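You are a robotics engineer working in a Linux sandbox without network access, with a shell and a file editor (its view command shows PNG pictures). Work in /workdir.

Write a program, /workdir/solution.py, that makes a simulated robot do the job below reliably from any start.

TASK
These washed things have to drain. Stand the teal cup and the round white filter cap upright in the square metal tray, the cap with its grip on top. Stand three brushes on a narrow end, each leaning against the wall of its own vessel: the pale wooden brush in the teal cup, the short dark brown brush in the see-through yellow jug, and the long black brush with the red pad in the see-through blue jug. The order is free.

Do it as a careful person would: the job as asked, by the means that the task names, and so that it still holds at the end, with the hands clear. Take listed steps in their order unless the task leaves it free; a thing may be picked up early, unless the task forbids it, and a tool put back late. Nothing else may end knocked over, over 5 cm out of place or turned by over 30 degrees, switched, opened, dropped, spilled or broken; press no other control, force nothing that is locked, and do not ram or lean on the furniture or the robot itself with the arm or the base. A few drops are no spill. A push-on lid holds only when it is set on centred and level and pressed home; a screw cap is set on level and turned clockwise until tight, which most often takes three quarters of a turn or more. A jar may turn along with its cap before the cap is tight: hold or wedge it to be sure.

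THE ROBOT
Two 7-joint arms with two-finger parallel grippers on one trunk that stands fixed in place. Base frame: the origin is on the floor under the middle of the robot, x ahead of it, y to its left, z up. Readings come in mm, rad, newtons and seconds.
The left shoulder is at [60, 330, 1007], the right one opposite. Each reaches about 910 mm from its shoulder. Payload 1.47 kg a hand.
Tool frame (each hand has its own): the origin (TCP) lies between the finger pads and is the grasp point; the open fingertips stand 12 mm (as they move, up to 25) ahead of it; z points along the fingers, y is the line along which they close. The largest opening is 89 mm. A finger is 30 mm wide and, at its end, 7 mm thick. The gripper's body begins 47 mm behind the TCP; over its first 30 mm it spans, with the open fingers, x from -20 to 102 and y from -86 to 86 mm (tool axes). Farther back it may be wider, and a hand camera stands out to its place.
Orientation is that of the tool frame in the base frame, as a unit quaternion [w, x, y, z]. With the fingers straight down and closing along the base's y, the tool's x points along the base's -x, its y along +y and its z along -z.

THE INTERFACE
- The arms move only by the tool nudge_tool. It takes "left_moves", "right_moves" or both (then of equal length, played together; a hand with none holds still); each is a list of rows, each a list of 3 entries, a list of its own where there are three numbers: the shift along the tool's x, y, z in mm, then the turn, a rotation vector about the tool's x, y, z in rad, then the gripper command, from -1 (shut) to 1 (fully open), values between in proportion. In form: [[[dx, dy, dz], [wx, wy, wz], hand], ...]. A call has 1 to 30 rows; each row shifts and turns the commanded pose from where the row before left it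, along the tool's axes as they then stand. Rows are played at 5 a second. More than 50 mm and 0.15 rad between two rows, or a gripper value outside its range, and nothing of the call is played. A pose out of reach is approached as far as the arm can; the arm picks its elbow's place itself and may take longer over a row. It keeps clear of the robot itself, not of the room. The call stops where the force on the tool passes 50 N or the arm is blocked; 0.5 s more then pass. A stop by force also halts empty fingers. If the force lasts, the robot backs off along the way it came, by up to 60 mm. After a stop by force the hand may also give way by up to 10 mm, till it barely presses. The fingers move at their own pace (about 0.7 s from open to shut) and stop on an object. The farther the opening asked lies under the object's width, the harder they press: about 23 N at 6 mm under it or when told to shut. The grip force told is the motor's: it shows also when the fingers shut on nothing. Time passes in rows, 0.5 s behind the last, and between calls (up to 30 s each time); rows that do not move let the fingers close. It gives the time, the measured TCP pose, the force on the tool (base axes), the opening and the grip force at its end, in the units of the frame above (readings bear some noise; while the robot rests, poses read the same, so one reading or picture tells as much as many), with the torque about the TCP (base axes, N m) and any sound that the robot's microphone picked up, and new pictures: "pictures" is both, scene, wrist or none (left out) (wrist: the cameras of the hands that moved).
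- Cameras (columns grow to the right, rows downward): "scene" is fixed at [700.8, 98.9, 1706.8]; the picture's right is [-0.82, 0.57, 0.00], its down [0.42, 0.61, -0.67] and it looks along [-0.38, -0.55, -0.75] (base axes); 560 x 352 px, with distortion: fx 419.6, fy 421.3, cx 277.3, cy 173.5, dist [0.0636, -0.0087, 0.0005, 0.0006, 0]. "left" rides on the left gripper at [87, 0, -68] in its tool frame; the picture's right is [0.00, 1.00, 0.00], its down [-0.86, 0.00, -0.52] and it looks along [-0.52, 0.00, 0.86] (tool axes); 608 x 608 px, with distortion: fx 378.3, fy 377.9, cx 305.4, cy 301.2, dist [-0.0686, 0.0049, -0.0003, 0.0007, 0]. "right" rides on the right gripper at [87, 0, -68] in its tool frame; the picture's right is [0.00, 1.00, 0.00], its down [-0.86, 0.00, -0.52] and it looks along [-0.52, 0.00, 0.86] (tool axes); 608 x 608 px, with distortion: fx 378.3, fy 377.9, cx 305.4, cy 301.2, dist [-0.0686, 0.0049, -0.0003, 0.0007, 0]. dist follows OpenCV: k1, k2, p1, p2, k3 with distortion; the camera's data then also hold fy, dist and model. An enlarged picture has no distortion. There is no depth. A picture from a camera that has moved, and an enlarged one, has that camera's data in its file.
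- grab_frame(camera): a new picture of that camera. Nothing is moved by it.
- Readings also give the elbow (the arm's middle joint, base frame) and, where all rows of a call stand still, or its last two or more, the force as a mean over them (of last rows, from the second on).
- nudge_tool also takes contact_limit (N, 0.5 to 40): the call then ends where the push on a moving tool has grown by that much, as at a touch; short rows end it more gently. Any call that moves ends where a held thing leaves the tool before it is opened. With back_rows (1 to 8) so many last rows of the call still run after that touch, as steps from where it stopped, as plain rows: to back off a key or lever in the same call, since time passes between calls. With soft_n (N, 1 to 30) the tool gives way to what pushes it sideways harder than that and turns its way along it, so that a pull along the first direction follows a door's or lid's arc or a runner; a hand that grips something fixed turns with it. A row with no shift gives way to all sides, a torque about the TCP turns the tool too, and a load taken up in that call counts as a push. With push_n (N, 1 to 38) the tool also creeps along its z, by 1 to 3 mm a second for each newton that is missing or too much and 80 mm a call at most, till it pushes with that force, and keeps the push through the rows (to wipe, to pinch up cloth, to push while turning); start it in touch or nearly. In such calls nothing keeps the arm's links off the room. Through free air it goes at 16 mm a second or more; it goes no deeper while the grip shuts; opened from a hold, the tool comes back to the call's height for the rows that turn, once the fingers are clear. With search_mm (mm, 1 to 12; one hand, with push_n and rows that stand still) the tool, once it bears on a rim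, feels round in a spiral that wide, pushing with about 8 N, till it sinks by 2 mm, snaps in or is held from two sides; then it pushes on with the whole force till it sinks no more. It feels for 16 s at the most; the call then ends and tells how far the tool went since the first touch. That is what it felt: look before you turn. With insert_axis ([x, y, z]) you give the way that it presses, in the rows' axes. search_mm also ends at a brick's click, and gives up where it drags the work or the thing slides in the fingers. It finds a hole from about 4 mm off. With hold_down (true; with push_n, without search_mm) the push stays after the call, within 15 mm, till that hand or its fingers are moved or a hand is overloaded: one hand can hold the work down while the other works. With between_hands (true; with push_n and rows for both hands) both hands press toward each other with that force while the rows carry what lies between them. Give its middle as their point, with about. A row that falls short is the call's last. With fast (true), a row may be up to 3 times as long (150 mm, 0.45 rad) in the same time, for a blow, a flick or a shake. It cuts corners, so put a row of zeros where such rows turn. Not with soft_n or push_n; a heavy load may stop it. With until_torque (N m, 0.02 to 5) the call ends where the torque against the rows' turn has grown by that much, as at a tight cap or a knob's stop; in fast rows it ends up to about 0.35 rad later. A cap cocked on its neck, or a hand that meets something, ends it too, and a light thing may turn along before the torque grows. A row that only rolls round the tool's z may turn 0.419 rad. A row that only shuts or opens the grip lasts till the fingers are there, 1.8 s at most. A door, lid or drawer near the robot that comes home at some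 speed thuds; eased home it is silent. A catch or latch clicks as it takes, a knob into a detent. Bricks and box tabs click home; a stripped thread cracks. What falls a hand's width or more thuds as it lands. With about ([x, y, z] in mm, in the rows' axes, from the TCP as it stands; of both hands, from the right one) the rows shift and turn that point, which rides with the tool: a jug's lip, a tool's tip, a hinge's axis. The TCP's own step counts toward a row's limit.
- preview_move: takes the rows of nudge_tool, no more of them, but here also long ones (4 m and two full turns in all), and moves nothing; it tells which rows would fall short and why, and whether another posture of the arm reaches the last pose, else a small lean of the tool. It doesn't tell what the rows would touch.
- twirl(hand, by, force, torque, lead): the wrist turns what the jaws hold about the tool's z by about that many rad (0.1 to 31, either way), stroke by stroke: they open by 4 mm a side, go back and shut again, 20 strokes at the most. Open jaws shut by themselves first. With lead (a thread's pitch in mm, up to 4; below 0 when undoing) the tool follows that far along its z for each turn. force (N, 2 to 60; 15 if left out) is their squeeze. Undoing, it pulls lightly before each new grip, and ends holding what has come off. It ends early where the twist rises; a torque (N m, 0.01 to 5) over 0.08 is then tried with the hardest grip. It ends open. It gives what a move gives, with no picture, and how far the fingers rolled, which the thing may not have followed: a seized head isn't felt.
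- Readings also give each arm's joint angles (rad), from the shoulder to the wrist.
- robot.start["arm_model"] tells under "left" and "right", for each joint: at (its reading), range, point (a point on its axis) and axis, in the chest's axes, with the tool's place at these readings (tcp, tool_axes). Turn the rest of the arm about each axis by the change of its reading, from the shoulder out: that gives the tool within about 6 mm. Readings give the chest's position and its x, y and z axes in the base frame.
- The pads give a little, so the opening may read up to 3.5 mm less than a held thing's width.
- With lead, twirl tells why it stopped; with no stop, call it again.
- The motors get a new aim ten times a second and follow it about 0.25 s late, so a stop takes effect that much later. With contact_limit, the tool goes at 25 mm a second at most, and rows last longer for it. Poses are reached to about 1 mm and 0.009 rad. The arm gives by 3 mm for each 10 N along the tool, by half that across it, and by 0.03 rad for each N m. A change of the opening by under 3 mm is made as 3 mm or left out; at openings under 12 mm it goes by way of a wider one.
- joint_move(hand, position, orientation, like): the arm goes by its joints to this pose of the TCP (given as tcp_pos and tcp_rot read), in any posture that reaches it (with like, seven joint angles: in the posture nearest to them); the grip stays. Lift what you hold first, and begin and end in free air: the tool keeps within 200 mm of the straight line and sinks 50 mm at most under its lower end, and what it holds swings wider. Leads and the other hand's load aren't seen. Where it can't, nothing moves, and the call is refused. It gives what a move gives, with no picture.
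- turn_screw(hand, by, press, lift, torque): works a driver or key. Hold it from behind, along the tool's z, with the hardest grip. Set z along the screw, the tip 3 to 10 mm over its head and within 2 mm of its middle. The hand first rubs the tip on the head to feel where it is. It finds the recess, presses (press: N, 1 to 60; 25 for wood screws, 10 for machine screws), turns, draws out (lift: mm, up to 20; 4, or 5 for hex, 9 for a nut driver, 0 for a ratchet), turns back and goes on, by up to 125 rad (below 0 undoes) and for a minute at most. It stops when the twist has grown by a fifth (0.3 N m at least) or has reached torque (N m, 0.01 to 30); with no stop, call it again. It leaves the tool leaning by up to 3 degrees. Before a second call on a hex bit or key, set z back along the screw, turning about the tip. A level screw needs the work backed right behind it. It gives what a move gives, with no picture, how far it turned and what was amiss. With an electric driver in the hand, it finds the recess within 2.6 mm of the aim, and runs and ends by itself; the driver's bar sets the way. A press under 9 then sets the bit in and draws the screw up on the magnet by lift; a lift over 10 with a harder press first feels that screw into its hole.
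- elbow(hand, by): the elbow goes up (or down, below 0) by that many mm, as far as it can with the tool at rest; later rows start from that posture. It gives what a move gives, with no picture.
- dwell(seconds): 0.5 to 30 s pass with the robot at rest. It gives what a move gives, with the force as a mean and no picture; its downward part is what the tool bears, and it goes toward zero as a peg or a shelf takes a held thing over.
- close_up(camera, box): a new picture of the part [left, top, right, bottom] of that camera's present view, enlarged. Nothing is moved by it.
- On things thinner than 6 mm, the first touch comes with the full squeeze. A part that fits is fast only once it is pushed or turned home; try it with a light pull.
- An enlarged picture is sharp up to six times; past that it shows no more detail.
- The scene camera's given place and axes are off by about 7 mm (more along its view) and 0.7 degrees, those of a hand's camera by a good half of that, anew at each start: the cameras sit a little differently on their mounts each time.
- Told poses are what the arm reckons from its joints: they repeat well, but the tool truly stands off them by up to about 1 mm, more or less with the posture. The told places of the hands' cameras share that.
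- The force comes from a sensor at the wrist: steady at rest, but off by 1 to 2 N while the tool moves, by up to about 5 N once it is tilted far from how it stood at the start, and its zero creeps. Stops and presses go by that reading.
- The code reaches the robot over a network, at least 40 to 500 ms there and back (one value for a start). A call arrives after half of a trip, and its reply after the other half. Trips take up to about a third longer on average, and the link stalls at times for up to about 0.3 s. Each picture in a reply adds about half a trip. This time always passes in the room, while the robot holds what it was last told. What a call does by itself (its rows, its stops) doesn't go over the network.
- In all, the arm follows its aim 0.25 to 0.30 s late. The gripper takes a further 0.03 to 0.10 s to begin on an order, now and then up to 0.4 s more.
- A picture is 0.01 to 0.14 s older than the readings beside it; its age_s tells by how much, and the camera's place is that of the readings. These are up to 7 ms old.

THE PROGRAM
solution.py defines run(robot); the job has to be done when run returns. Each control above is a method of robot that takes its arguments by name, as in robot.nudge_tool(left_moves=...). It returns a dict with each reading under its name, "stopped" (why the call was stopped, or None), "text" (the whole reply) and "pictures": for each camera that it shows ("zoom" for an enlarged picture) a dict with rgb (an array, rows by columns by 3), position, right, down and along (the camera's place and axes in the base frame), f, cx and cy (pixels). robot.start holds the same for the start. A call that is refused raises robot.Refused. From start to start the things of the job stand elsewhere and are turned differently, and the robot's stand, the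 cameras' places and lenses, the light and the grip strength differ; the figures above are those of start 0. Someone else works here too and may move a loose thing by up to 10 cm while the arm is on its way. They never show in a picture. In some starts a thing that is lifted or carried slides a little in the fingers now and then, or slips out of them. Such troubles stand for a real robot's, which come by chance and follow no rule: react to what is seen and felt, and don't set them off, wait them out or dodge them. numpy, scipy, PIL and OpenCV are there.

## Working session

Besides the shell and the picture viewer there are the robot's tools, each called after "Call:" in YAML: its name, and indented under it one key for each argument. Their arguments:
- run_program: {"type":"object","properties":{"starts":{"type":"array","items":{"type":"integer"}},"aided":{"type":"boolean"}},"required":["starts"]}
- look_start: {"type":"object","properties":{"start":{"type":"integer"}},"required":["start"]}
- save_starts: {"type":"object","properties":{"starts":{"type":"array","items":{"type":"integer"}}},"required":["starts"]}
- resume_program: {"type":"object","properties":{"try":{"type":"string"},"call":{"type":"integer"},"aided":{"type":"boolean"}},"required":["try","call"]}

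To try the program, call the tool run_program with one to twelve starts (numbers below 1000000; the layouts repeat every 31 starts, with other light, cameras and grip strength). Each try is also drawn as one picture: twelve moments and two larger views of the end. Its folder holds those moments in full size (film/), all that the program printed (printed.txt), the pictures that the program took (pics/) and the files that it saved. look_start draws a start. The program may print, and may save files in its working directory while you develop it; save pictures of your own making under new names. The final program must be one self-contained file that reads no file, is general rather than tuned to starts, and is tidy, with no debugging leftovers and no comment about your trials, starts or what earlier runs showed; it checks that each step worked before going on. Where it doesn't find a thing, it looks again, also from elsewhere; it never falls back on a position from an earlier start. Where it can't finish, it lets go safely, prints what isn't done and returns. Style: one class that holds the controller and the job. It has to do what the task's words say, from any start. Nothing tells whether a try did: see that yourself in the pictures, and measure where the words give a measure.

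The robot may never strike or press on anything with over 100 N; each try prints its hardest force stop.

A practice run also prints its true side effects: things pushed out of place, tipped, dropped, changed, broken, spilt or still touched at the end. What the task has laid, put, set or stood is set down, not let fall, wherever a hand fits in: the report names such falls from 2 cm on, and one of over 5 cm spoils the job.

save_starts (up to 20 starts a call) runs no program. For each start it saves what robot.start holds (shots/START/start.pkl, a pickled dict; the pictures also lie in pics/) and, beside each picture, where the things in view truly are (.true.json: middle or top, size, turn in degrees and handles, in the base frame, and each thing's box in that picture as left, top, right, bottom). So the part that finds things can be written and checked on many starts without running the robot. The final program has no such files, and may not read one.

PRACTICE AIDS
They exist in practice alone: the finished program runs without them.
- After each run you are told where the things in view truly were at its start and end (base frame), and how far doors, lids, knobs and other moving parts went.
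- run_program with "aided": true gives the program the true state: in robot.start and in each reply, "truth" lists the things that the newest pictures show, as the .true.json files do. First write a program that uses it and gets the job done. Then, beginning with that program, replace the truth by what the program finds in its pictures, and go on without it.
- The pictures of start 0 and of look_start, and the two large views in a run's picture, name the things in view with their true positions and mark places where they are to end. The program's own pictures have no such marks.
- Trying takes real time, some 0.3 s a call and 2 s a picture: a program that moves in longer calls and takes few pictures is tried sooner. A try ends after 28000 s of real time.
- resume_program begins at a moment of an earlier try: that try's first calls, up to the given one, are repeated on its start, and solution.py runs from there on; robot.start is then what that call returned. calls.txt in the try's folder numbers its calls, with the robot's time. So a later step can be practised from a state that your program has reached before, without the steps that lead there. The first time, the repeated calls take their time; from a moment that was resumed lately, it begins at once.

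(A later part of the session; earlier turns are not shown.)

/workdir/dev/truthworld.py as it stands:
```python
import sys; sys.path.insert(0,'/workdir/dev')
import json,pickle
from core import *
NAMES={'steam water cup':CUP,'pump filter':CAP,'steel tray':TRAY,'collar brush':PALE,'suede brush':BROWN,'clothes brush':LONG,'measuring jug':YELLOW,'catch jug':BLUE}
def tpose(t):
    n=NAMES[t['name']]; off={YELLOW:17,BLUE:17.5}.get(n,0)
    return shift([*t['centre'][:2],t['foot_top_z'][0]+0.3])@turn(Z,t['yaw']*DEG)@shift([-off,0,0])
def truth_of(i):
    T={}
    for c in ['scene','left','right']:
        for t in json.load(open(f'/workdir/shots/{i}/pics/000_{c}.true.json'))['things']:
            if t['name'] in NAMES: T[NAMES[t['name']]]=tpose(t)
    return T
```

```bash
cd /workdir && cat src/50_plan.py src/55_find.py
```

```text
    # ------------------------------------------------------------ planning

    @staticmethod
    def grasps(name):
        """Ways to hold a thing: the tool's pose in the thing's frame, the width held, and a cost."""
        found = []

        def add(place, closing, down, tilts, width, reach, cost=0.0):
            """The fingertips' middle passes place by reach; tilts turn about the closing line."""
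            for tilt, side, k in product(tilts, (1, -1), range(MODELS[name].symmetry)):
                z = carry(turn(closing, tilt * DEG), down)
                past = reach(abs(tilt) * DEG) if callable(reach) else reach
                tool = frame(side * closing, z, place + z * (past - fingertip(width)))
                found.append(Record(tool=turn(Z, k * np.pi) @ tool, width=width, cost=cost + abs(tilt) / 200))

        if name == CUP:
            for normal, half, tilts, cost in ((Y, 39.5, range(-45, 46, 15), 0), (X, 64, range(-30, 31, 15), 0.8)):
                closing = unit(normal - 0.07 * Z)
                add(half * normal + 54 * Z, closing, -unit(Z + 0.07 * normal), tilts, 3.5, 15, cost)
        elif name == CAP:
            add(27 * Z, Y, -Z, range(-40, 41, 10), 10, lambda t: (10.5 - 16 * np.sin(t)) / np.cos(t))
        elif name == LONG:
            for (x, cost), down in product(((55, 0), (80, 0.3), (105, 1)), (-Z, Z)):
                add(np.array([x, 0, 8.5]) - 5 * down, Y, down, range(-45, 46, 15), 61.5 - 0.3 * x,
                    lambda t: (10 - 16 * np.sin(t)) / np.cos(t), cost)
        else:
            half = MODELS[name].points[:, 0].max()
            for closing, down, width, z, extra in ((Y, -Z, 36, 31, 0), (Y, Z, 36, 24, 1), (Z, Y, 42, 21, 1), (Z, -Y, 42, 21, 1)):
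                sign = np.cross(closing, down)[0] * -1
                for inset, cost in ((4, 1.0), (10, 0.4), (15, 0), (22, 0)):
                    add(np.array([half - inset, 0, z]), closing, down, sign * np.arange(25, 66, 10), width, 13, cost + extra)
                for x in (0, 22):
                    add(np.array([x, 0, z]), closing, down, (-15, 0, 15), width, 10, 3 + extra)
        return found

    @staticmethod
    def play_in(name, T, direction):
        """How far a thing, posed by T in its vessel's frame, can shift back and forth in it."""
        vessel = MODELS[VESSEL[name]]
        points = carry(T, MODELS[name].points)
        points = points[points[:, 2] < vessel.rim]
        spare = -beyond(vessel.walls, points).max(0)
        rate = vessel.walls[:, :3] @ direction
        return (spare[rate < -0.3] / rate[rate < -0.3]).max(), (spare[rate > 0.3] / rate[rate > 0.3]).min()

    def seats(self, name):
        """Ways to put a thing in its vessel: its poses above, inside and at rest, and a cost."""
        return self.leaning_seats(name) if name in LEANS else self.tray_seats(name)

    def leaning_seats(self, name):
        """The brush goes in clear of the walls and then up to one; the cup's it nudges, to be sure of touching."""
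        vessel, thing, found = MODELS[VESSEL[name]], MODELS[name], []
        tree, height = self.obstacles(None, [name, VESSEL[name]]), vessel.rim - vessel.floor
        walls, nudge = (((Y, 180, 0), (X, 180, 0.7)), 2.5) if VESSEL[name] == CUP else (((X, 15, 0),), -2.5)
        for (toward, step, wall_cost), (side, lean, cost) in product(walls, LEANS[name]):
            rest = turn(np.cross(Z, toward), lean * DEG) @ frame(toward, Z, 0) @ frame(side, X, 0).T
            rest = shift((vessel.floor - carry(rest, thing.points)[:, 2].min()) * Z) @ rest
            back, forth = self.play_in(name, rest, toward)
            if forth - back < 4:
                continue
            inside = shift(max((back + forth) / 2, forth - 6) * toward + HOVER * Z) @ rest
            above = shift((height + 10) * Z + 0.4 * height * np.tan(lean * DEG) * toward) @ inside
            way = np.array([above, inside, shift((forth + nudge) * toward) @ rest])
            top = carry(way[2], thing.points[thing.points[:, 0].argmax()]) + 25 * toward
            for spin, k in product(range(0, 360, step), range(thing.symmetry)):
                place = self.at[VESSEL[name]] @ turn(Z, spin * DEG)
                crowding = max(60 - tree.query(carry(place, top))[0], 0) / 15
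                found.append(Record(way=place @ way @ turn(Z, k * np.pi), cost=cost + wall_cost + crowding))
        return found

    def tray_seats(self, name):
        tray, other, found = MODELS[TRAY], CAP if name == CUP else CUP, []
        corners = np.array([[x, y, 0] for x in (-56, 56) for y in (-56, 56)])

        def gap(cup, caps):
            """The widest gap between the cup and a cap at one of these places."""
            offsets = abs(carry(inverse(cup), caps))[:, :2] - [47, 22]
            return np.linalg.norm(np.maximum(offsets, 0), axis=1).max() - 20 - 29

        taken = inverse(self.at[TRAY]) @ self.at[other] if self.is_in(other) else None
        for x, y, spin in product(range(-56, 57, 14), range(-56, 57, 14), range(0, 360, 30 if name == CAP else 15)):
            T = shift([x, y, tray.floor]) @ turn(Z, spin * DEG)
            spare = -beyond(tray.walls, carry(T, MODELS[name].parts[0].corners)).max()
            rest, cost = self.at[TRAY] @ T, max(14 - spare, 0) / 10
            if name == CUP:
                beside = gap(T, corners) - 10 if taken is None else gap(T, taken[None, :3, 3])
                cost += min(np.linalg.norm((rest[:3, 3] - arm.shoulder)[:2]) for arm in self.arms.values()) / 70
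            else:
                beside = max(abs(x), abs(y)) - 34 if taken is None else gap(taken, T[None, :3, 3])
            if min(spare, beside) > 7:
                found.append(Record(way=np.array([shift(up * Z) @ rest for up in (tray.rim + 26, HOVER, 0)]), cost=cost))
        return found

    def is_in(self, name, vessel=None):
        """Whether a thing reaches down to the floor of a vessel, by default its own."""
        vessel = vessel or VESSEL.get(name)
        if name not in self.at or vessel not in self.at:
            return False
        points = carry(inverse(self.at[vessel]) @ self.at[name], MODELS[name].coarse)
        low = points[points[:, 2] < MODELS[vessel].floor + 12]
        return len(low) > 0 and beyond(MODELS[vessel].walls, low).max() < 8

    def judge(self, hand, tools, room):
        """Postures along each row of tool poses and the row's cost, given the gripper's room on it."""
        tree = self.obstacles(hand)
        q, ok = self.postures(hand, tools[:, 0])
        chain = [q]
        for k in range(1, tools.shape[1]):
            q, reached = self.solve(hand, tools[:, k], q)
            ok &= reached
            chain.append(q)
        chain = np.stack(chain, 1)
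        room = np.minimum(room, self.arm_room(tree, hand, chain.reshape(-1, 7)).reshape(len(q), -1).min(1))
        cost = self.strain(chain).max(1) + 0.3 * abs(np.diff(chain, axis=1)).max(2).sum(1)
        cost += 2.5 * np.maximum(1 - room, 0) + 0.5 * np.maximum(3 - room, 0)
        return chain, np.where(ok & (room > 0.15), cost, np.inf)

    def takings(self, name, hand):
        """The grasps by which a hand can take a thing as it lies, each with its way in and up."""
        everything, others, found = self.obstacles(hand), self.obstacles(hand, [name]), []
        lift = MODELS[VESSEL[name]].rim + 15 if self.is_in(name) else 45
        for grasp in self.grasps(name):
            tool = self.at[name] @ grasp.tool
            if tool[2, 2] > -0.2 or self.reach_left(hand, tool) < 5:
                continue
            options = []
            for spare, rise in product((26, 16), (0, 1)):
                back = unit(rise * Z - tool[:3, 2])
                tools = np.array([shift(back * d) @ tool for d in (75, 55, 40, 28, 18, 9, 0)])
                opening = grasp.width + spare
                room = self.hand_room(everything, tools, opening).min()
                options.append((min(room, 3) + spare / 15 - 0.1 * rise, room, opening, tools[0]))
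            _, room, opening, before = max(options, key=lambda option: option[0])
            if room > 0.15 and self.hand_room(others, tool, grasp.width) > 0.15:
                found.append(Record(**vars(grasp), hand=hand, opening=opening, room=room,
                                    tools=np.array([before, tool, shift(lift * Z) @ tool])))
        if found:
            chains, costs = self.judge(hand, np.array([t.tools for t in found]), np.array([t.room for t in found]))
            for taking, chain, cost in zip(found, chains, costs):
                taking.postures, taking.cost = chain, taking.cost + cost
        return [taking for taking in found if np.isfinite(taking.cost)]

    def placing(self, name, holds, seats, vessel):
        """The best pair of one hand's hold and a seat, with the tool's way in and out, or None."""
        if not holds or not seats:
            return None
        hand, ways = holds[0].hand, np.array([seat.way for seat in seats])
        tree, others = self.obstacles(hand, [name]), self.obstacles(hand, [name, vessel])
        sweep = np.array([[way[0], shift((way[0] - way[1])[:3, 3] / 2) @ way[1], way[1], way[2]] for way in ways])
        free = np.minimum(self.load_room(others, name, shift(30 * Z) @ sweep[:, 2:]).min(1),
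                          self.load_room(others, name, sweep[:, :2]).min(1))
        seat_cost = np.array([seat.cost for seat in seats]) + np.where(free > 0.6, 0.5 * np.maximum(3 - free, 0), np.inf)
        tools = sweep[None] @ np.array([hold.tool for hold in holds])[:, None, None]
        reach = self.reach_left(hand, tools).min(2)
        base = np.array([hold.cost for hold in holds])[:, None] + seat_cost
        lowest = self.at[vessel][2, 3] + MODELS[vessel].rim - 25 if vessel else self.table
        hopeless = (reach < 4) | (tools[:, :, 3, 2, 3] < lowest) | (tools[:, :, 3, 2, 2] > 0.3)
        guess = np.where(hopeless, np.inf, base + np.maximum(45 - reach, 0) / 20)
        order = np.argsort(guess, axis=None)[:min(np.isfinite(guess).sum(), 1500)]
        best = None
        for first in range(0, len(order), 150):
            pairs = np.transpose(np.unravel_index(order[first:first + 150], guess.shape))
            if best and best.cost < guess[tuple(pairs[0])] + 1:
                break
            rows, rooms, kept = [], [], []
            for h, s in pairs:
                hold, way = holds[h], tools[h, s]
                room = self.hand_room(tree, way[1:], hold.width).min()
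                if room < 0.15:
                    continue
                backs = [unit(rise * Z - way[3, :3, 2]) for rise in (0, 1)]
                leaving = np.array([[shift(back * d) @ way[3] for d in (0, 10, 22, 36, 60)] for back in backs])
                away = self.hand_room(tree, leaving, hold.width + 9).min(1)
                rooms.append(min(room, away.max() + 0.3))
                rows.append([way[0], way[2], way[3], leaving[away.argmax(), -1]])
                kept.append((h, s))
            if not kept:
                continue
            chains, costs = self.judge(hand, np.array(rows), np.array(rooms))
            for (h, s), row, chain, cost in zip(kept, rows, chains, costs):
                cost += base[h, s] + 0.08 * abs(chain[0] - holds[h].postures[-1]).sum()
                if np.isfinite(cost) and (best is None or cost < best.cost):
                    best = Record(hold=holds[h], seat=seats[s], vessel=vessel, tools=np.array(row),
                                  postures=chain, cost=cost)
        return best

    @staticmethod
    def cheapest(plans):
        return min(filter(None, plans), key=lambda plan: plan.cost, default=None)

    def plan(self, name):
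        """The best way to take a thing such that it can then be put in its vessel, or None."""
        seats = self.seats(name)
        return self.cheapest(self.placing(name, self.takings(name, hand), seats, VESSEL[name]) for hand in HANDS)

    def counter_seats(self, name):
        """Free places on the counter; those cost least where a thing lies handy to be taken again."""
        thing, tree, found = MODELS[name], self.obstacles(None, [name]), []
        here = carry(self.at[name], thing.middle)
        for x, y in product(np.arange(COUNTER_EDGE + thing.radius + 15, -150, 30), range(-250, 451, 30)):
            place = carry(self.at[ROOM], np.array([x, y, 0]))
            room = tree.query(place + 20 * Z)[0] - thing.radius
            way = min(((place - arm.shoulder)[:2] for arm in self.arms.values()), key=np.linalg.norm)
            cost = max(60 - room, 0) / 25 + abs(np.linalg.norm(way) - 540) / 120 + np.linalg.norm(place - here) / 300
            for spin, face in product(range(0, 360, 30), FACES[name][:1 if name in (CUP, CAP) else None]):
                if room > 5:
                    rest = self.laid(name, turn(Z, np.arctan2(way[1], way[0]) + spin * DEG) @ turn(X, face * DEG), place)
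                    found.append(Record(way=np.array([shift(up * Z) @ rest for up in (50, HOVER, 0)]),
                                        cost=cost + 1.5 * abs(np.sin(spin * DEG)) + 0.5 * (face != 0)))
        return found

    def detour(self, name):
        """A way to lay a thing down elsewhere on the counter such that a plan exists from there, or None."""
        takings, seats, here = [self.takings(name, hand) for hand in HANDS], self.counter_seats(name), self.at[name]
        for _ in range(10):
            move = self.cheapest(self.placing(name, holds, seats, None) for holds in takings)
            if move is None:
                break
            self.at[name] = move.seat.way[2]
            onward, self.at[name] = self.plan(name), here
            if onward:
                return move
            offsets = [apart(seat.way[2], move.seat.way[2]) for seat in seats]
            seats = [seat for seat, (distance, angle) in zip(seats, offsets) if distance > 70 or 0.3 < angle < 2.8]
        return None

    # ------------------------------------------------------------- finding

    def middle(self, name):
        return carry(self.at[name], MODELS[name].middle)

    def contents(self, vessel):
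        """The things that stand in a vessel, and those that stand in them."""
        inside = [name for name in VESSEL if VESSEL[name] == vessel and name not in self.carried() and self.is_in(name)]
        return inside + [inner for name in inside for inner in self.contents(name)]

    def spots(self):
        return carry(self.at[ROOM], WORK_MIDDLE + np.array([[-40, y, 30] for y in (-250, 0, 250)]))

    def overview(self):
        return [view for spot in self.spots() for view in self.zoom(spot, 190)]

    def hands_near(self, target):
        """The nearer hand, and the other one too if it isn't far."""
        far = {hand: np.linalg.norm((target - arm.shoulder)[:2]) for hand, arm in self.arms.items()}
        return [hand for hand in sorted(far, key=far.get) if far[hand] <= max(850, min(far.values()))]

    def look_from(self, hand, target, distance, swing, dip):
        """Take a hand's camera to where it sees target. Returns its views, one or none."""
        self.grip[hand] = OPEN
        for tool, posture in self.viewpoints(hand, target, distance, swing, dip)[:3]:
            if self.travel(hand, tool, posture) is None:
                return [self.snap(hand)]
        return []

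    def look_at(self, target, *standpoints):
        """Views of target by the scene camera, and by the nearer hand at each distance, swing and dip."""
        self.park_both()
        hand, views = self.hands_near(target)[0], self.zoom(target, 190)
        for standpoint in standpoints:
            views += self.look_from(hand, target, *standpoint)
        self.park(hand)
        return views

    def look_around(self, angles):
        """The hands' views of the whole counter, with a swing and a dip for each of its spots."""
        views = []
        for hand in HANDS:
            for spot, (swing, dip) in zip(self.spots(), angles):
                if hand in self.hands_near(spot):
                    views += self.look_from(hand, spot, 420, swing, dip)
            self.park(hand)
        return views

    def calibrate(self, views, reaches):
        self.at = self.fit(views, {name: self.standing(name, T) for name, T in self.at.items()}, reaches, True)

    def find_counter(self):
        """Find the row of bottles by the scene camera; if that is unsure, the hands look out from their rests."""
        views = [self.scene, self.snap("scene")]
        for bearings in ((), (-30, 30)):
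            for hand in HANDS:
                for bearing in bearings:
                    ahead = carry(turn(Z, bearing * DEG), 800 * X) + (self.table + 60) * Z
                    views += self.look_from(hand, self.arms[hand].shoulder * [1, 1, 0] + ahead, 560, 0, 35)
                self.park(hand)
            match, T = self.sweep(views, ROOM, shift(self.table * Z), shift(750 * X), (450, 950), 22, swing=1.4)
            if match >= SEEN:
                break
        self.at[ROOM] = T

    def survey(self):
        """Find the things, the counter's height and the cameras' errors; look again while something is missing."""
        first = [self.view(self.state["pictures"][hand], hand) for hand in HANDS]
        self.park_both()
        self.find_counter()
        far, near = self.overview(), []
        for angles in (((25, 55), (0, 85), (-25, 65)), ((-25, 75), (25, 55), (25, 85)), ((0, 65), (-50, 65), (0, 45))):
            near += self.look_around(angles)
            level, area, views = shift(self.table * Z), self.at[ROOM] @ shift(WORK_MIDDLE), near + far
            missing = [name for name in MODELS if name not in self.at]
            self.at.update({name: self.sweep(near or far, name, level, area, WORK_HALF, 10, count=3)[1]
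                            for name in missing if name != CAP})
            self.calibrate(near + first, (12, 8, 5, 3))
            self.calibrate(views + first, (25, 18, 12, 8, 5, 3, 2, 2))
            self.at[ROOM] = self.sweep(views, ROOM, self.at[ROOM], shift(self.middle(ROOM)), (90, 90), 12, swing=0.3)[1]
            doubtful = [name for name in missing if name == CAP or self.match(views, name, self.at[name]) < SEEN]
            self.at = {name: T for name, T in self.at.items() if name not in doubtful}
            for name in doubtful:
                match, T = self.sweep(views, name, shift(self.table * Z), area, WORK_HALF, 5, count=6)
                if match < SEEN and len(near) > 6:
                    match, T = self.fallen(views, name, area, WORK_HALF)
                if match >= SEEN:
                    self.at[name] = T
            if len(self.at) == len(MODELS):
                break
        for hand in HANDS:
            spot = min(self.spots(), key=lambda spot: np.linalg.norm(spot - self.arms[hand].shoulder))
            if hand in self.hands_near(spot):
                views += self.look_from(hand, spot, 330, 75, 85) + self.look_from(hand, spot, 330, -75, 85)
                self.park(hand)
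        for _ in range(2):
            self.calibrate(views + first, (8, 5, 3, 2, 2))

    def best_of(self, views, name, guess, rival):
        """The match and pose of a thing fitted where it was, unless the rival pair fits clearly better."""
        stay = self.fit(views, {name: guess(name, self.at[name])}, (8, 5, 3, 2))[name]
        match = self.match(views, name, stay)
        return rival if rival[0] > max(match + 0.1, SEEN) else (match, stay)

    def leaning(self, views, name, vessel):
        """The match and pose of a brush that stands or leans anyhow in a vessel."""
        there = self.at[vessel]
        poses = [there @ turn(Z, spin * DEG) @ turn(Y, (lean - 90) * DEG) @ turn(X, roll * DEG)
                 for spin, lean, roll in product(range(0, 360, 18), (2, 11, 19, 27, 37, 50), range(0, 360, 90))]
        poses = np.array([shift(MODELS[vessel].floor * Z) @ self.laid(name, T, there[:3, 3]) for T in poses])
        shifts = np.array(list(product(range(-36, 37, 9), range(-36, 37, 9), [0])))
        return self.search(views, name, poses, shifts, 6, self.loose, count=6)

    def relocated(self, views, name):
        """The match and pose of a thing that may have been pushed aside, or have settled in its vessel."""
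        if name in LEANS and self.is_in(name):
            rival = self.leaning(views, name, VESSEL[name])
        else:
            rival = self.sweep(views, name, self.at[name], shift(self.middle(name)), (115, 115), 6, swing=0.7)
        return self.best_of(views, name, self.resting, rival)

    def note(self, name, T):
        """Take T as a thing's pose. If it has been moved, so has what stands in it."""
        if self.differ(name, T, self.at[name]) > 8:
            turns = [T @ turn(Z, 2 * np.pi * k / MODELS[name].symmetry) for k in range(MODELS[name].symmetry)]
            T = min(turns, key=lambda turned: apart(turned, self.at[name])[1])
            self.at.update({inner: T @ inverse(self.at[name]) @ self.at[inner] for inner in self.contents(name)})
        self.at[name] = T

    def locate(self, views, name):
        """Update a thing's pose from the views. Returns whether it was seen."""
        match, T = self.relocated(views, name)
        seen = match >= SEEN or match >= GLIMPSED and self.differ(name, T, self.at[name]) < 6
        if seen:
            self.note(name, T)
        return seen

    def locate_load(self, views):
        """Update how the held thing sits in the fingers, in which it may slide and swing."""
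        load, tool = self.load, self.tool(self.load.hand)

        def held(_, T):
            return T, tool, np.array([3, 0.3, 3, 0.01, 0.04, 0.01])

        poses = np.array([tool @ turn(Y, angle) @ load.pose for angle in np.linspace(-0.8, 0.8, 21)])
        shifts = np.array(list(product(range(-24, 25, 6), [0], range(-18, 31, 6)))) @ tool[:3, :3].T
        match, T = self.best_of(views, load.name, held, self.search(views, load.name, poses, shifts, 4, held))
        if match >= max(SEEN, self.match(views, load.name, self.at[load.name]) + 0.1):
            self.at[load.name], load.pose = T, inverse(tool) @ T

    def fallen(self, views, name, area, extent):
        """The match and pose of a thing that may lie on any face in the area, or stand in its vessel."""
        found = [self.sweep(views, name, self.laid(name, turn(X, face * DEG), area[:3, 3]), area, extent, 6)
                 for face in FACES.get(name, [0])]
        if name in LEANS and VESSEL[name] in self.at:
            found.append(self.leaning(views, name, VESSEL[name]))
        match, T = max(found, key=itemgetter(0))
        propped = self.fit(views, {name: self.loose(name, T)}, (20, 14, 10, 7, 5, 3, 2))[name]
        better = self.match(views, name, propped)
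        return (better, propped) if match > 0 and better > match + 0.08 else (match, T)

    def recover(self, name, place):
        """Search for a thing that may have fallen: first round place, then all over the counter."""
        views = self.look_at(place, (360, 0, 85), (380, 50, 60), (380, -50, 60))
        stay = self.relocated(views, name)[0] if name in self.at else 0
        match, T = self.fallen(views, name, shift(place), (200, 200))
        if match < SEEN and stay < GLIMPSED:
            views = self.overview() + self.look_around(((0, 75), (0, 75), (0, 75)))
            match, T = self.fallen(views, name, self.at[ROOM] @ shift(WORK_MIDDLE), WORK_HALF)
        if match >= max(SEEN, stay + 0.1):
            self.at[name] = T
        elif stay < GLIMPSED:
            self.at.pop(name, None)

    def inspect(self, first, *others):
        """Look at things that stand together from near by, and search for those that aren't where they were."""
        views = self.look_at(self.middle(first), (300, -25, 85), (320, 40, 60))
        for name in (first, *others):
            if not self.locate(views, name):
                self.recover(name, self.middle(name))

    def review(self):
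        """From afar, check that nothing has been moved, and look closely at what has."""
        self.park_both()
        views = self.overview()
        for name in [name for name in self.at if name != ROOM and not self.is_in(name)]:
            match, T = self.relocated(views, name)
            if match >= SEEN and self.differ(name, T, self.at[name]) > 15:
                self.inspect(name, *self.contents(name))
```

```bash
cd /workdir && cat dev/scramble.py dev/logged.py dev/brief.sh dev/cases.py; for r in 213 201; do echo == $r; cut -c1-200 runs/018_start$r/log.txt | tail -40; done
```

```text
"""Development only: lay things on other faces or on edges, forget them, then do the job."""
from logged import *
class Scramble(Logged):
    def upset(s,n,turns,up,rim=None):
        seats=[]
        if rim is None:
            base=[x for x in s.counter_seats(n) if x.way[2][2,2]>.99]; base=sorted(base,key=lambda x:x.cost+s.rng.random()*2)[:150]
            for b,R in product(base,turns):
                T=b.way[2]; rest=shift(up*Z)@s.laid(n,T@R,carry(T,MODELS[n].middle)); seats.append(Record(way=np.array([shift(u*Z)@rest for u in (50,14,0)]),cost=2*s.rng.random()))
        else:
            for k,x,a in product(range(4),(-40,0,40),range(0,360,45)):
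                rest=s.at[TRAY]@turn(Z,k*np.pi/2)@shift([x,99+rim,52])@turn(Z,a*DEG); seats.append(Record(way=np.array([shift(u*Z)@rest for u in (50,14,0)]),cost=2*s.rng.random()))
        for _ in range(3):
            m=s.cheapest(s.placing(n,s.takings(n,h),seats,None) for h in HANDS); s.log('UPSET',short(n),s.desc(m))
            if not m: return
            if s.take(n,m.hold):
                h=m.hold.hand; s.travel(h,m.tools[0],m.postures[0])
                if not s.still_held(): return
                s.line(h,m.tools[1]); s.release(m.tools[2],(m.tools[3]-m.tools[2])[:3,3]); s.set_grip(h,OPEN); p=s.middle(n); s.park(h); del s.at[n]; s.recover(n,p*[1,1,0]+(s.table+20)*Z); return
            s.park_both()
    def survey(s):
        super().survey(); s.rng=np.random.default_rng(int(abs(s.state['clock'])*10)); k=int(os.getcwd().split('start')[-1])%4
        side=[turn(X,a*DEG) for a in (55,-55)]; back=[turn(Y,a*DEG) for a in (120,-120)]
        if k==0: s.upset(PALE,side,18); s.upset(BROWN,back,5)
        if k==1: s.upset(BROWN,side,18); s.upset(PALE,back,5)
        if k==2: s.upset(CAP,None,0,-8); s.upset(LONG,[turn(Y,-120*DEG)],5)
        if k==3: s.upset(CUP,None,0,14); s.upset(CAP,[turn(a,d*DEG) for a in (X,Y) for d in (85,-85)],18)
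        s.log('SCRAMBLED')
import os
"""Development only: the program with a log and a record of all calls."""
from truthworld import *
import time,traceback
np.set_printoptions(precision=1,suppress=True,linewidth=200)
def pack(o):
    o=dict(o); o['pictures']={k:{**p,'rgb':cv2.imencode('.png',p['rgb'])[1]} for k,p in (o.get('pictures') or {}).items()}; return o
def unpack(o):
    o=dict(o); o['pictures']={k:{**p,'rgb':cv2.imdecode(p['rgb'],1)} for k,p in o['pictures'].items()}; return o
class Tap:
    def __init__(s,robot):
        s.robot=robot; s.start=robot.start; s.Refused=robot.Refused; s.n=0; s.truth={}; s.f=open('calls.pkl','wb'); pickle.dump(pack(s.start),s.f); s.note(s.start)
    def note(s,o):
        for t in o.get('truth') or []:
            if t['name'] in NAMES and o.get('pictures'): s.truth[NAMES[t['name']]]=t
    def __getattr__(s,m):
        def call(**k):
            s.n+=1
            try: o=getattr(s.robot,m)(**k)
            except s.Refused as e: print('   REFUSED',m,e); pickle.dump((m,k,None),s.f); raise
            pickle.dump((m,k,pack(o)),s.f); s.f.flush(); s.note(o); return o
        return call
class Replay(Tap):
    class Refused(Exception): pass
    def __init__(s,folder):
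        s.f=open(folder+'/calls.pkl','rb'); s.start=unpack(pickle.load(s.f)); s.n=0; s.truth={}; s.note(s.start)
    def __getattr__(s,m):
        def call(**k):
            s.n+=1; m0,k0,o=pickle.load(s.f); assert m0==m,(s.n,m0,m)
            if o is None: raise s.Refused()
            s.note(o); return unpack(o)
        return call
short=lambda n:n and {CUP:'cup',CAP:'cap',TRAY:'tray',PALE:'pale',BROWN:'brown',LONG:'long',YELLOW:'yel',BLUE:'blue',ROOM:'room'}[n]
class Logged(Drainer):
    def log(s,*a): print(f"#{s.robot.n}",*a)
    def off(s,n,T):
        t=s.robot.truth.get(n)
        if not t: return ''
        e=carry(T,MODELS[n].middle)-t['centre']
        return f"e({e[0]:.0f},{e[1]:.0f},{e[2]:.0f})"+(f" tilt {np.arccos(np.clip(T[2,2],-1,1))/DEG:.0f}/{t['tilt']:.0f}" if t['tilt']>2 or T[2,2]<.999 else '')
    def view(s,p,c):
        v=super().view(p,c); v.call=s.robot.n; return v
    def best_of(s,views,n,guess,rival):
        r=super().best_of(views,n,guess,rival)
        if not isinstance(s.robot,Replay): pickle.dump(dict(calls=[(v.call,v.camera) for v in views],name=n,at=dict(s.at),mounts=s.mounts,table=s.table,load=s.load and vars(s.load).copy(),result=r,truth=dict(s.robot.truth),n=s.robot.n),open('cases.pkl','ab'))
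        pass; mv=s.differ(n,r[1],s.at[n]); rd=s.differ(n,r[1],rival[1])
        line=f"{short(n)} {''.join(v.camera[0] for v in views)} m{r[0]:.2f}"+(f" rival{rival[0]:.2f}@{rd:.0f}" if rd>6 else '')+f" mv{mv:.1f} {s.off(n,r[1])}"
        if not(s.quiet and mv<6 and r[0]>.4): s.log('   see',line)
        return r
    quiet=False
    def review(s):
        s.quiet=True; super().review(); s.quiet=False
    def inspect(s,*n):
        q,s.quiet=s.quiet,False; s.log(' inspect',*map(short,n)); super().inspect(*n); s.quiet=q
    def recover(s,n,p):
        s.log(' RECOVER',short(n)); super().recover(n,p)
        if n not in s.at: s.log(' LOST',short(n))
    def locate_load(s,views):
        n=s.load.name; T=s.at[n]; m=s.match(views,n,T); super().locate_load(views)
        s.log('   load',short(n),f'prior m{m:.2f}',s.off(n,T),'APPLIED '+s.off(n,s.at[n]) if s.at[n] is not T else '')
    def fallen(s,views,n,*a):
        r=super().fallen(views,n,*a); s.log('   fallen',short(n),f'{r[0]:.2f}',s.off(n,r[1])); return r
    def find_counter(s):
        super().find_counter(); s.first_room=s.at[ROOM]; s.log('counter found')
    def survey(s):
        super().survey(); s.log('survey',f'table {s.table:.1f}','room moved %.0f %.2f'%apart(s.first_room,s.at[ROOM]),*[short(n)+s.off(n,T) for n,T in s.at.items()])
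    def travel(s,h,*a):
        r=super().travel(h,*a)
        if r: s.log('   TRAVEL',h,r)
        return r
    def play(s,h,*a,**k):
        r=super().play(h,*a,**k)
        if r and k.get('contact_limit')!=3: s.log('   STOP',h,r,s.state[h+'_ft_force'])
        s.last_stop=r; return r
    def set_grip(s,h,o):
        super().set_grip(h,o); s.log(f"   grip {o:.0f} -> {s.width(h)} {s.state[h+'_grip_force']}N"+(f" touch={bool(s.touch[0])} dz{s.touch[1]:.1f}" if getattr(s,'touch',None) else '')); s.touch=None
    def line(s,h,*g,**k):
        r=super().line(h,*g,**k)
        if k.get('contact_limit')==3: s.touch=(r,s.tool(h)[2,3]-g[0][2,3]-9)
        return r
    def desc(s,m):
        if not m: return 'NONE'
        return f"{m.hold.hand} ->{short(m.vessel)} cost {m.cost:.1f} tilt {np.arccos(-m.tools[2][2,2])/DEG:.0f}"
    def next_move(s,names):
        n,m=super().next_move(names); s.log('PLAN',short(n),s.desc(m),'of',*map(short,names)); return n,m
    def replan(s,*a):
        m=super().replan(*a); s.log('  replan',s.desc(m)); return m
    def take(s,n,t):
        r=super().take(n,t); s.log('  take',r); return r
    def look_at_seat(s,*a):
        r=super().look_at_seat(*a); s.log(f'   seat shift {r:.1f} w{s.width(s.load.hand)}'); return r
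    def put(s,m):
        n=s.load.name; super().put(m); s.log('  put',short(n),'done' if s.is_done(n) else 'NOT DONE')
    def still_held(s):
        n,p=s.robot.n,s.middle(s.load.name)-s.table*Z; r=super().still_held()
        if not r: s.log('  DROPPED at call',n,p)
        return r
    def finish(s):
        super().finish()
        for n in LEANS:
            t=s.robot.truth
            if n in s.at and VESSEL[n] in s.at: s.log('END',short(n),'est',terms(n,s.at[VESSEL[n]],s.at[n]),*(['true',terms(n,tpose(t[VESSEL[n]]),true_pose(n,t[n],s.at[n]))] if n in t else []))
def terms(name,Tv,Tb):
    v=MODELS[VESSEL[name]]; T=inverse(Tv)@Tb; P=carry(T,MODELS[name].points); up=P[(P[:,2]>v.rim/2)&(P[:,2]<v.rim)]
    if not len(up): return 'out'
    return f"L{np.arccos(abs(T[2,0]))/DEG:.0f}{'b' if T[2,2]>.05 else 'k' if T[2,2]<-.05 else 's'} F{P[:,2].min()-v.floor:.0f} G{-(up@v.walls[:,:3].T+v.walls[:,3]).max():.0f}"
def true_pose(n,t,near):
    if t['tilt']<1.5: return tpose(t)
    best=[]
    for s,k,flip in product((1,-1),(0,1),(0,1)):
        T=turn(Z,t['yaw']*DEG+k*np.pi)@turn(Y,s*t['tilt']*DEG)@turn(Z,flip*np.pi); T=shift(t['centre']-carry(T,MODELS[n].middle))@T; best.append((apart(T,near)[1],T))
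    return min(best,key=lambda p:p[0])[1]
def run(robot,cls=Logged):
    d=cls(robot)
    try: d.work(); d.finish()
    except Exception: traceback.print_exc(file=sys.stdout)
    print('end clock',d.state['clock'],'cpu',round(time.process_time())); return d
#!/bin/bash
# notable lines only
for f in "$@"; do echo "== $f $(grep -E 'END|end clock' $f/log.txt | sed 's/#[0-9]* END//' | tr '\n' '|')"; grep -E "STOP|TRAVEL|REFUSED|DROPPED|LOST|RECOVER|NOT DONE|take False|replan|fallen|Not done|Traceback|Error|touch=False|mv[0-9]{2}|->None|APPLIED" $f/log.txt | grep -v " sss .*mv1[0-4]\." | cut -c1-150 | head -${N:-14}; done
from dbg import *
from logged import unpack,short,Logged
def load_all(path):
    f=open(path,'rb'); out=[]
    while True:
        try: out.append(pickle.load(f))
        except EOFError: return out
class Run:
    def __init__(s,folder):
        s.folder=folder if '/' in folder else '/workdir/runs/'+folder; s.calls=load_all(s.folder+'/calls.pkl'); s.cases=load_all(s.folder+'/cases.pkl')
        s.d=Drainer(Record(start=unpack(s.calls[0])))
    def reply(s,n): return s.calls[n][2] if n else s.calls[0]
    def view(s,n,camera):
        o=unpack(s.reply(n)); p=o['pictures']; st=next(r for r in map(s.reply,range(n,-1,-1)) if r and 'clock' in r); st={k:v for k,v in st.items() if k not in('pictures','truth')}
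        v=mkv(s.d,dict(state=st,picture=p.get('zoom') or p[camera],camera=camera)); v.call=n; return v
    def setup(s,c):
        d=s.d; d.at=dict(c['at']); d.mounts=dict(c['mounts']); d.table=c['table']; d.load=c['load'] and Record(**c['load'])
        return [s.view(*k) for k in c['calls']]
    def case(s,n,name): return next(c for c in s.cases if c['n']==n and short(c['name'])==name)
def crop(d,v,name,T,size=400,plain=False,pad=1.25):
    m=carry(inverse(d.eye(v))@T,MODELS[name].middle); c=project(v,m); r=v.f*MODELS[name].radius*pad/m[2]; z=size/2/r
    im=cv2.warpAffine((255*(v.rgb[:,:,::-1]/255.)**.7).astype('u1'),np.array([[z,0,size/2-z*c[0]],[0,z,size/2-z*c[1]]]),(size,size),flags=cv2.INTER_CUBIC)
    if not plain:
        P,N,I=d.visible(v,d.eye(v),name,{**d.at,name:T})
        if len(P)>5:
            o,l,sc=edge_offsets(v,MODELS[name],P,N,I,3); g=l*np.exp(-.5*(o/(1+sc))**2)
            for p,k in zip((project(v,P)-c)*z+size/2,g): cv2.circle(im,np.round(p*8).astype(int),10,(0,255,0) if k>.3 else (0,0,255),-1,cv2.LINE_AA,3)
    cv2.putText(im,f'{v.call}{v.camera[0]}',(4,16),0,.5,(255,255,0),1); return im
if __name__=='__main__':
    ims=[]
    for a in sys.argv[1:]:
        f,n,name=a.split(':'); R=Run(f); c=R.case(int(n),name); V=R.setup(c)
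        ims+=[crop(R.d,v,c['name'],c['result'][1],330) for v in V]
    mont(ims,'/workdir/viz/a.png',4,330)
== 213
#177    see cup srr m0.72 mv5.9 e(1,-0,1)
#177    see pale srr m0.50 mv2.8 e(1,-1,2) tilt 78/78
#177   put pale done
#180 PLAN long left ->blue cost 1.2 tilt 92 of brown long
#183    see long ls m0.60 mv1.7 e(1,-1,1)
#187    see long ls m0.57 mv0.5 e(0,-1,1)
#188    grip 0 -> 46.1 27.8N
#189   take True
#192    see long ls m0.57 mv2.3 e(1,0,-0) tilt 108/107
#192    load long prior m0.50 e(-0,-0,-1) tilt 107/107 
#192    see blue ls m0.44 mv1.5 e(1,0,2)
#192    seat shift 2.5 w46.1
#196    see long ls m0.51 rival0.34@31 mv1.5 e(1,-0,-0) tilt 107/107
#196    load long prior m0.49 e(0,-1,-1) tilt 107/107 
#196    see blue ls m0.47 mv1.1 e(1,-1,2)
#196    seat shift 1.4 w46.1
#199    grip 68 -> 67.5 0.1N touch=True dz-0.8
#200  inspect blue long
#209    see blue sll m0.50 mv2.4 e(-1,1,2)
#209    see long sll m0.38 mv44.1 e(-0,-1,-2) tilt 116/117
#209   put long done
#212 PLAN None NONE of brown
#212  inspect tray cup cap pale
#219    see tray srr m0.79 mv0.4 e(-0,0,1)
#219    see cup srr m0.73 mv0.4 e(1,-0,1)
#219    see cap srr m0.64 mv0.2 e(-0,0,1)
#219    see pale srr m0.46 mv0.9 e(1,-0,3) tilt 78/78
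#219  inspect yel
#226    see yel sll m0.59 mv0.5 e(1,-1,1)
#226  inspect blue long
#233    see blue sll m0.48 mv1.6 e(-0,1,2)
#233    see long sll m0.48 mv2.5 e(0,0,-1) tilt 117/117
#233  inspect brown
#239    see brown sll m0.67 mv2.1 e(-0,0,-4) tilt 94/90
#239 PLAN None NONE of brown
Not done: the dark brown brush does not stand in the yellow jug.
#239 END pale est L12b F1 G2 true L12b F-1 G2
#239 END brown est out true L0s F-36 G-151
#239 END long est L27k F-2 G0 true L27k F1 G0
end clock 560.2 cpu 157
== 201
#240  inspect brown
#247    see brown sll m0.62 mv1.3 e(-0,-1,-0) tilt 96/90
#247 PLAN pale left ->cup cost 7.1 tilt 53 of pale brown
#250    see pale ls m0.61 mv3.1 e(-2,0,1) tilt 177/180
#254    see pale ls m0.47 mv3.1 e(-2,2,0) tilt 177/180
#255    grip 0 -> 36.0 28.3N
#256   take True
#259    see pale ls m0.59 mv2.4 e(1,-0,0) tilt 114/115
#259    load pale prior m0.52 e(1,0,1) tilt 112/115 
#259    see cup ls m0.70 mv0.2 e(-0,-0,2)
#259    seat shift 1.6 w36.0
#263    see pale ls m0.49 mv2.0 e(0,1,0) tilt 113/114
#263    load pale prior m0.41 e(0,1,1) tilt 112/114 
#263    see cup ls m0.66 mv0.5 e(-1,-0,2)
#263    seat shift 0.5 w36.0
#266    grip 58 -> 58.0 0.0N touch=True dz2.7
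#267  inspect cup pale
#275    see cup sll m0.73 mv2.1 e(0,0,2)
#275    see pale sll m0.68 mv4.1 e(-0,2,0) tilt 114/114
#275   put pale done
#278    see blue sss m0.40 mv2.4 e(-2,2,1)
#278 PLAN None NONE of brown
#278  inspect tray cup cap pale
#285    see tray sll m0.73 mv0.2 e(-0,1,0)
#285    see cup sll m0.75 mv0.2 e(0,0,2)
#285    see cap sll m0.57 mv0.1 e(-1,0,1)
#285    see pale sll m0.67 mv2.8 e(-1,1,1) tilt 115/114
#285  inspect yel
#291    see yel sll m0.60 mv0.1 e(-1,1,1)
#291  inspect blue long
#297    see blue sll m0.44 mv0.4 e(-1,1,1)
#297    see long sll m0.45 rival0.46@61 mv0.3 e(-1,-0,-2) tilt 71/71
#297  inspect brown
#304    see brown sll m0.62 mv0.7 e(-0,-1,-1) tilt 97/90
#304 PLAN None NONE of brown
Not done: the dark brown brush does not stand in the yellow jug.
#304 END pale est L25k F2 G-1 true L24k F2 G-0
#304 END brown est out true L0s F-36 G-197
#304 END long est L19b F-2 G2 true L19b F2 G2
end clock 693.1 cpu 234
```

```bash
cd /workdir && N=30 dev/brief.sh runs/018_start215; grep -E "PLAN|UPSET|SCRAMB" runs/018_start215/log.txt | cut -c1-150; N=12 dev/brief.sh runs/018_start{202,216,204}
```

```text
== runs/018_start215  pale est out true L90b F-2 G-189| brown est L13b F-1 G3 true L16b F1 G3| long est out true out|end clock 1215.3 cpu 214|
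#36 UPSET cup right ->None cost 0.6 tilt 16
#52  RECOVER cup
#61    fallen cup 0.32 e(1,9,-8) tilt 83/43
#61 UPSET cap right ->None cost 1.7 tilt 65
#68    see cap rs m0.32 mv30.1 e(-15,-9,0)
#76    see cap srr m0.80 mv28.9 e(-1,-2,0)
#76   take False
#76 UPSET cap right ->None cost 1.7 tilt 65
#83    see cap rs m0.30 mv29.6 e(-15,-9,0)
#91    see cap srr m0.80 mv29.2 e(-1,-2,0)
#91   take False
#91 UPSET cap right ->None cost 1.7 tilt 65
#104    grip 32 -> 32.0 0.5N touch=False dz-8.8
#108  RECOVER cap
#117    fallen cap 0.27 e(-122,-188,-11) tilt 139/95
#132    fallen cap 0.36 e(-143,-230,-11) tilt 128/95
#164    see cup sss m0.60 mv58.0 e(15,-24,-8) tilt 69/43
#181   take False
#184    see cup sss m0.58 mv61.7 e(13,-21,-5) tilt 70/43
#201   take False
#204    see cup sss m0.51 mv59.1 e(14,-23,-6) tilt 77/43
#214    see long rs m0.20 rival0.22@12 mv12.4 e(5,-4,-1)
#221   take False
#224    see cup sss m0.52 mv56.2 e(17,-25,-7) tilt 68/43
#234    see long rs m0.19 rival0.21@12 mv11.5 e(5,-5,-1)
#241   take False
#244    see cup sss m0.55 mv65.4 e(15,-23,-7) tilt 70/43
#261   take False
#264    see cup sss m0.51 mv56.5 e(18,-25,-8) tilt 69/43
#274    see long rs m0.20 rival0.23@12 mv15.2 e(7,-4,-1)
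#36 UPSET cup right ->None cost 0.6 tilt 16
#61 UPSET cap right ->None cost 1.7 tilt 65
#76 UPSET cap right ->None cost 1.7 tilt 65
#91 UPSET cap right ->None cost 1.7 tilt 65
#132 SCRAMBLED
#132 PLAN brown left ->yel cost 2.1 tilt 40 of cup cap brown long
#171 PLAN long right ->blue cost 2.4 tilt 92 of cup cap long
#191 PLAN long right ->blue cost 2.4 tilt 92 of cup cap long
#211 PLAN long right ->blue cost 2.4 tilt 92 of cup cap long
#231 PLAN long right ->blue cost 2.4 tilt 92 of cup cap long
#251 PLAN long right ->blue cost 2.4 tilt 92 of cup cap long
#271 PLAN long right ->blue cost 2.4 tilt 92 of cup cap long
#291 PLAN long right ->blue cost 2.4 tilt 92 of cup cap long
#311 PLAN cup left ->None cost 3.1 tilt 30 of cup cap
#325 PLAN cup left ->None cost 3.2 tilt 30 of cup cap
#339 PLAN cup left ->None cost 3.2 tilt 30 of cup cap
#353 PLAN cup left ->None cost 3.2 tilt 30 of cup cap
#367 PLAN cup left ->None cost 3.2 tilt 30 of cup cap
#381 PLAN cup left ->None cost 3.2 tilt 30 of cup cap
#395 PLAN cup left ->None cost 3.2 tilt 30 of cup cap
#409 PLAN None NONE of cap
#455 PLAN None NONE of cap
== runs/018_start202  pale est L13b F2 G-0 true L14b F1 G-0| brown est L14b F-1 G-1 true L15b F1 G0| long est L20k F0 G2 true L20k F1 G3|end clock 491.0 cpu 88|
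#32 UPSET cap right ->None cost 1.3 tilt 30
#48  RECOVER cap
#57    fallen cap 0.78 e(-0,-0,-1) tilt 134/133
#64    see cup rs m0.66 mv100.6 e(-1,0,1)
#73   take False
#88    load cup prior m0.64 e(-1,1,0) APPLIED e(-2,0,2)
#183    load long prior m0.47 e(0,0,-0) tilt 107/107 APPLIED e(1,-0,-0) tilt 107/107
Not done: the filter cap does not stand in the metal tray.
== runs/018_start216  pale est L35s F0 G1 true L1s F-6 G1| brown est L14b F-1 G2 true L17b F1 G-1| long est L28k F1 G-1 true L28k F1 G-0|end clock 674.9 cpu 127|
#38 UPSET pale right ->None cost 1.3 tilt 59
#47    STOP right stopped in row 4 (right hand): the held thing left the tool; the commanded pose is now the measured one [0.1, -0.2, -0.3]
#49  RECOVER pale
#58    fallen pale 0.77 e(-2,1,2)
#58   DROPPED at call 47 [ 546.3 -242.3   66.1]
#58   take False
#58 UPSET pale right ->None cost 1.3 tilt 59
#68    STOP right stopped in row 4 (right hand): the held thing left the tool; the commanded pose is now the measured one [0.1, -0.2, 0.0]
#68    TRAVEL right stopped in row 4 (right hand): the held thing left the tool; the commanded pose is now the measured one
#70  RECOVER pale
#80    fallen pale 0.63 e(-1,0,-0) tilt 81/76
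#80   DROPPED at call 68 [ 568.7 -173.3  116. ]
== runs/018_start204  pale est L20s F-2 G2 true L1s F-0 G1| brown est L16b F0 G3 true L18b F1 G-1| long est L28k F0 G-1 true L28k F0 G-2|end clock 549.8 cpu 109|
#31 UPSET pale left ->None cost 1.1 tilt 59
#38    see pale ls m0.80 mv53.4 e(0,1,1)
#46   take False
#46 UPSET pale left ->None cost 1.1 tilt 59
#59    grip 45 -> 45.1 0.5N touch=False dz-9.3
#63  RECOVER pale
#72    fallen pale 0.66 e(-1,0,0) tilt 90/90
#84    load cup prior m0.54 e(0,-0,0) APPLIED e(0,-0,2)
#193    see long sll m0.46 mv26.5 e(-2,0,0) tilt 118/118
#196 PLAN brown left ->None cost 4.9 tilt 0 of brown
#223   put brown NOT DONE
```

```bash
cd /workdir && cat dev/offplan.py dev/truthworld.py dev/dbg.py dev/sub.py dev/build.sh; ls runs/018_start215 runs/018_start213; du -sh runs
```

```text
from dbg import *
for i in map(int,sys.argv[1:]):
    d=mk(i); out=[]; t0=time.time()
    for k in range(8):
        todo=[n for n,v in VESSEL.items() if not d.is_done(n) and (v!=CUP or d.is_done(CUP))]
        n,m=d.next_move(todo)
        if not m: break
        out.append(f'{n[:4]}{"" if m.vessel else "*"} {m.hold.hand[0]}{m.cost:.1f}'); d.at[n]=m.seat.way[2]
    print(i,f'{time.time()-t0:.0f}s',*out,'LEFT' if todo else '',*todo,flush=True)
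import sys; sys.path.insert(0,'/workdir/dev')
import json,pickle
from core import *
NAMES={'steam water cup':CUP,'pump filter':CAP,'steel tray':TRAY,'collar brush':PALE,'suede brush':BROWN,'clothes brush':LONG,'measuring jug':YELLOW,'catch jug':BLUE}
def tpose(t):
    n=NAMES[t['name']]; off={YELLOW:17,BLUE:17.5}.get(n,0)
    return shift([*t['centre'][:2],t['foot_top_z'][0]+0.3])@turn(Z,t['yaw']*DEG)@shift([-off,0,0])
def truth_of(i):
    T={}
    for c in ['scene','left','right']:
        for t in json.load(open(f'/workdir/shots/{i}/pics/000_{c}.true.json'))['things']:
            if t['name'] in NAMES: T[NAMES[t['name']]]=tpose(t)
    return T
import os; os.environ['OMP_NUM_THREADS']='1'; os.environ['OPENBLAS_NUM_THREADS']='1'
from truthworld import *
rooms=pickle.load(open('/workdir/dev/rooms.pkl','rb'))
np.set_printoptions(precision=2,suppress=True,linewidth=200)
def parked(d):
    d.state=dict(d.state)
    for h in HANDS:
        g=frame(-Y,-Z,d.arms[h].shoulder*[1,1,0]+[270,0,d.table+330]); x,y,z,w=Rotation.from_matrix(g[:3,:3]).as_quat()
        d.state.update({h+'_tcp_pos':g[:3,3],h+'_tcp_rot':[w,x,y,z],h+'_joint angles':d.postures(h,g[None])[0][0]})
def mk(i):
    s=pickle.load(open(f'/workdir/shots/{i}/start.pkl','rb'))
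    d=Drainer(Record(start=s)); d.at=truth_of(i); d.at[ROOM]=rooms[i]; d.table=d.at[TRAY][2,3]; parked(d); return d
from mont import mont
import time,glob
def err(n,T,G):
    E=inverse(G)@T; a=np.arctan2(E[1,0],E[0,0])/DEG; p=360/MODELS[n].symmetry
    return np.r_[(T-G)[:2,3],(a+p/2)%p-p/2]
def overlay(d,v,poses=None,box=None,zoom=1):
    im=(255*(v.rgb[:,:,::-1]/255.)**.75).astype('u1').copy(); im[v.free==0]=im[v.free==0]//2+np.uint8([60,0,60]); poses=poses or d.at
    if zoom!=1: im=cv2.resize(im,None,fx=zoom,fy=zoom,interpolation=cv2.INTER_CUBIC)
    for n in poses:
        P,N,I=d.visible(v,d.eye(v),n,poses)
        if len(P)>5:
            o,l,sc=edge_offsets(v,MODELS[n],P,N,I,3); g=l*np.exp(-.5*(o/(1+sc))**2)
            for p,k in zip((project(v,P)+.5)*zoom-.5,g): cv2.circle(im,np.round(p*8).astype(int),8,(0,255,0) if k>.3 else (0,0,255),-1,cv2.LINE_AA,3)
    return im
def mkv(d,l):
    d.state={**d.state,**l['state']}; v=d.view(l['picture'],l['camera']); p=l['picture']; v.rgb=p['rgb']
    if 'dist' in p:
        K=lambda fy:np.array([[p['f'],0,p['cx']],[0,fy,p['cy']],[0,0,1]]); v.rgb=cv2.undistort(p['rgb'],K(p['fy']),np.array(p['dist']),None,K(p['f']))
    return v
def sub(path,old,new):
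    path='/workdir/'+path; s=open(path).read(); assert s.count(old)==1,(path,old,s.count(old)); open(path,'w').write(s.replace(old,new))
#!/bin/bash
cd /workdir; cat src/*.py > dev/core.py
runs/018_start213:
calls.pkl
calls.txt
cases.pkl
film
film.png
log.txt
pics
printed.txt
solution.py

runs/018_start215:
calls.pkl
calls.txt
cases.pkl
film
film.png
log.txt
pics
printed.txt
solution.py
2.3G	runs
```

```bash
cd /workdir && sed -n '/#171 PLAN/,/#211 PLAN/p' runs/018_start215/log.txt | cut -c1-170; cd dev; python cases.py 018_start215:174:long 018_start215:214:long 018_start215:164:cup
```

```text
#171 PLAN long right ->blue cost 2.4 tilt 92 of cup cap long
#174    see long rs m0.20 rival0.20@11 mv9.6 e(5,-5,-1)
#174  inspect long
#181    see long srr m0.57 mv2.6 e(1,-2,-1)
#181   take False
#184    see pale sss m0.00 rival0.04@157 mv0.0 e(-1,-2,0)
#184    see long sss m0.00 rival0.18@205 mv0.0 e(1,-2,-1)
#184    see cup sss m0.58 mv61.7 e(13,-21,-5) tilt 70/43
#184  inspect cup
#191    see cup srr m0.31 rival0.30@30 mv3.3 e(-2,16,-7) tilt 83/43
#191    see cap sss m0.00 rival0.03@127 mv0.0 e(-143,-230,-11) tilt 128/95
#191 PLAN long right ->blue cost 2.4 tilt 92 of cup cap long
#194    see long rs m0.19 rival0.23@10 mv9.1 e(4,-4,-1)
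#194  inspect long
#201    see long srr m0.57 mv0.2 e(1,-2,-1)
#201   take False
#204    see pale sss m0.00 rival0.04@157 mv0.0 e(-1,-2,0)
#204    see long sss m0.00 rival0.15@205 mv0.0 e(1,-2,-1)
#204    see cup sss m0.51 mv59.1 e(14,-23,-6) tilt 77/43
#204  inspect cup
#211    see cup srr m0.31 rival0.29@19 mv2.8 e(-2,15,-7) tilt 84/43
#211    see cap sss m0.00 rival0.03@127 mv0.0 e(-143,-230,-11) tilt 128/95
#211 PLAN long right ->blue cost 2.4 tilt 92 of cup cap long
```

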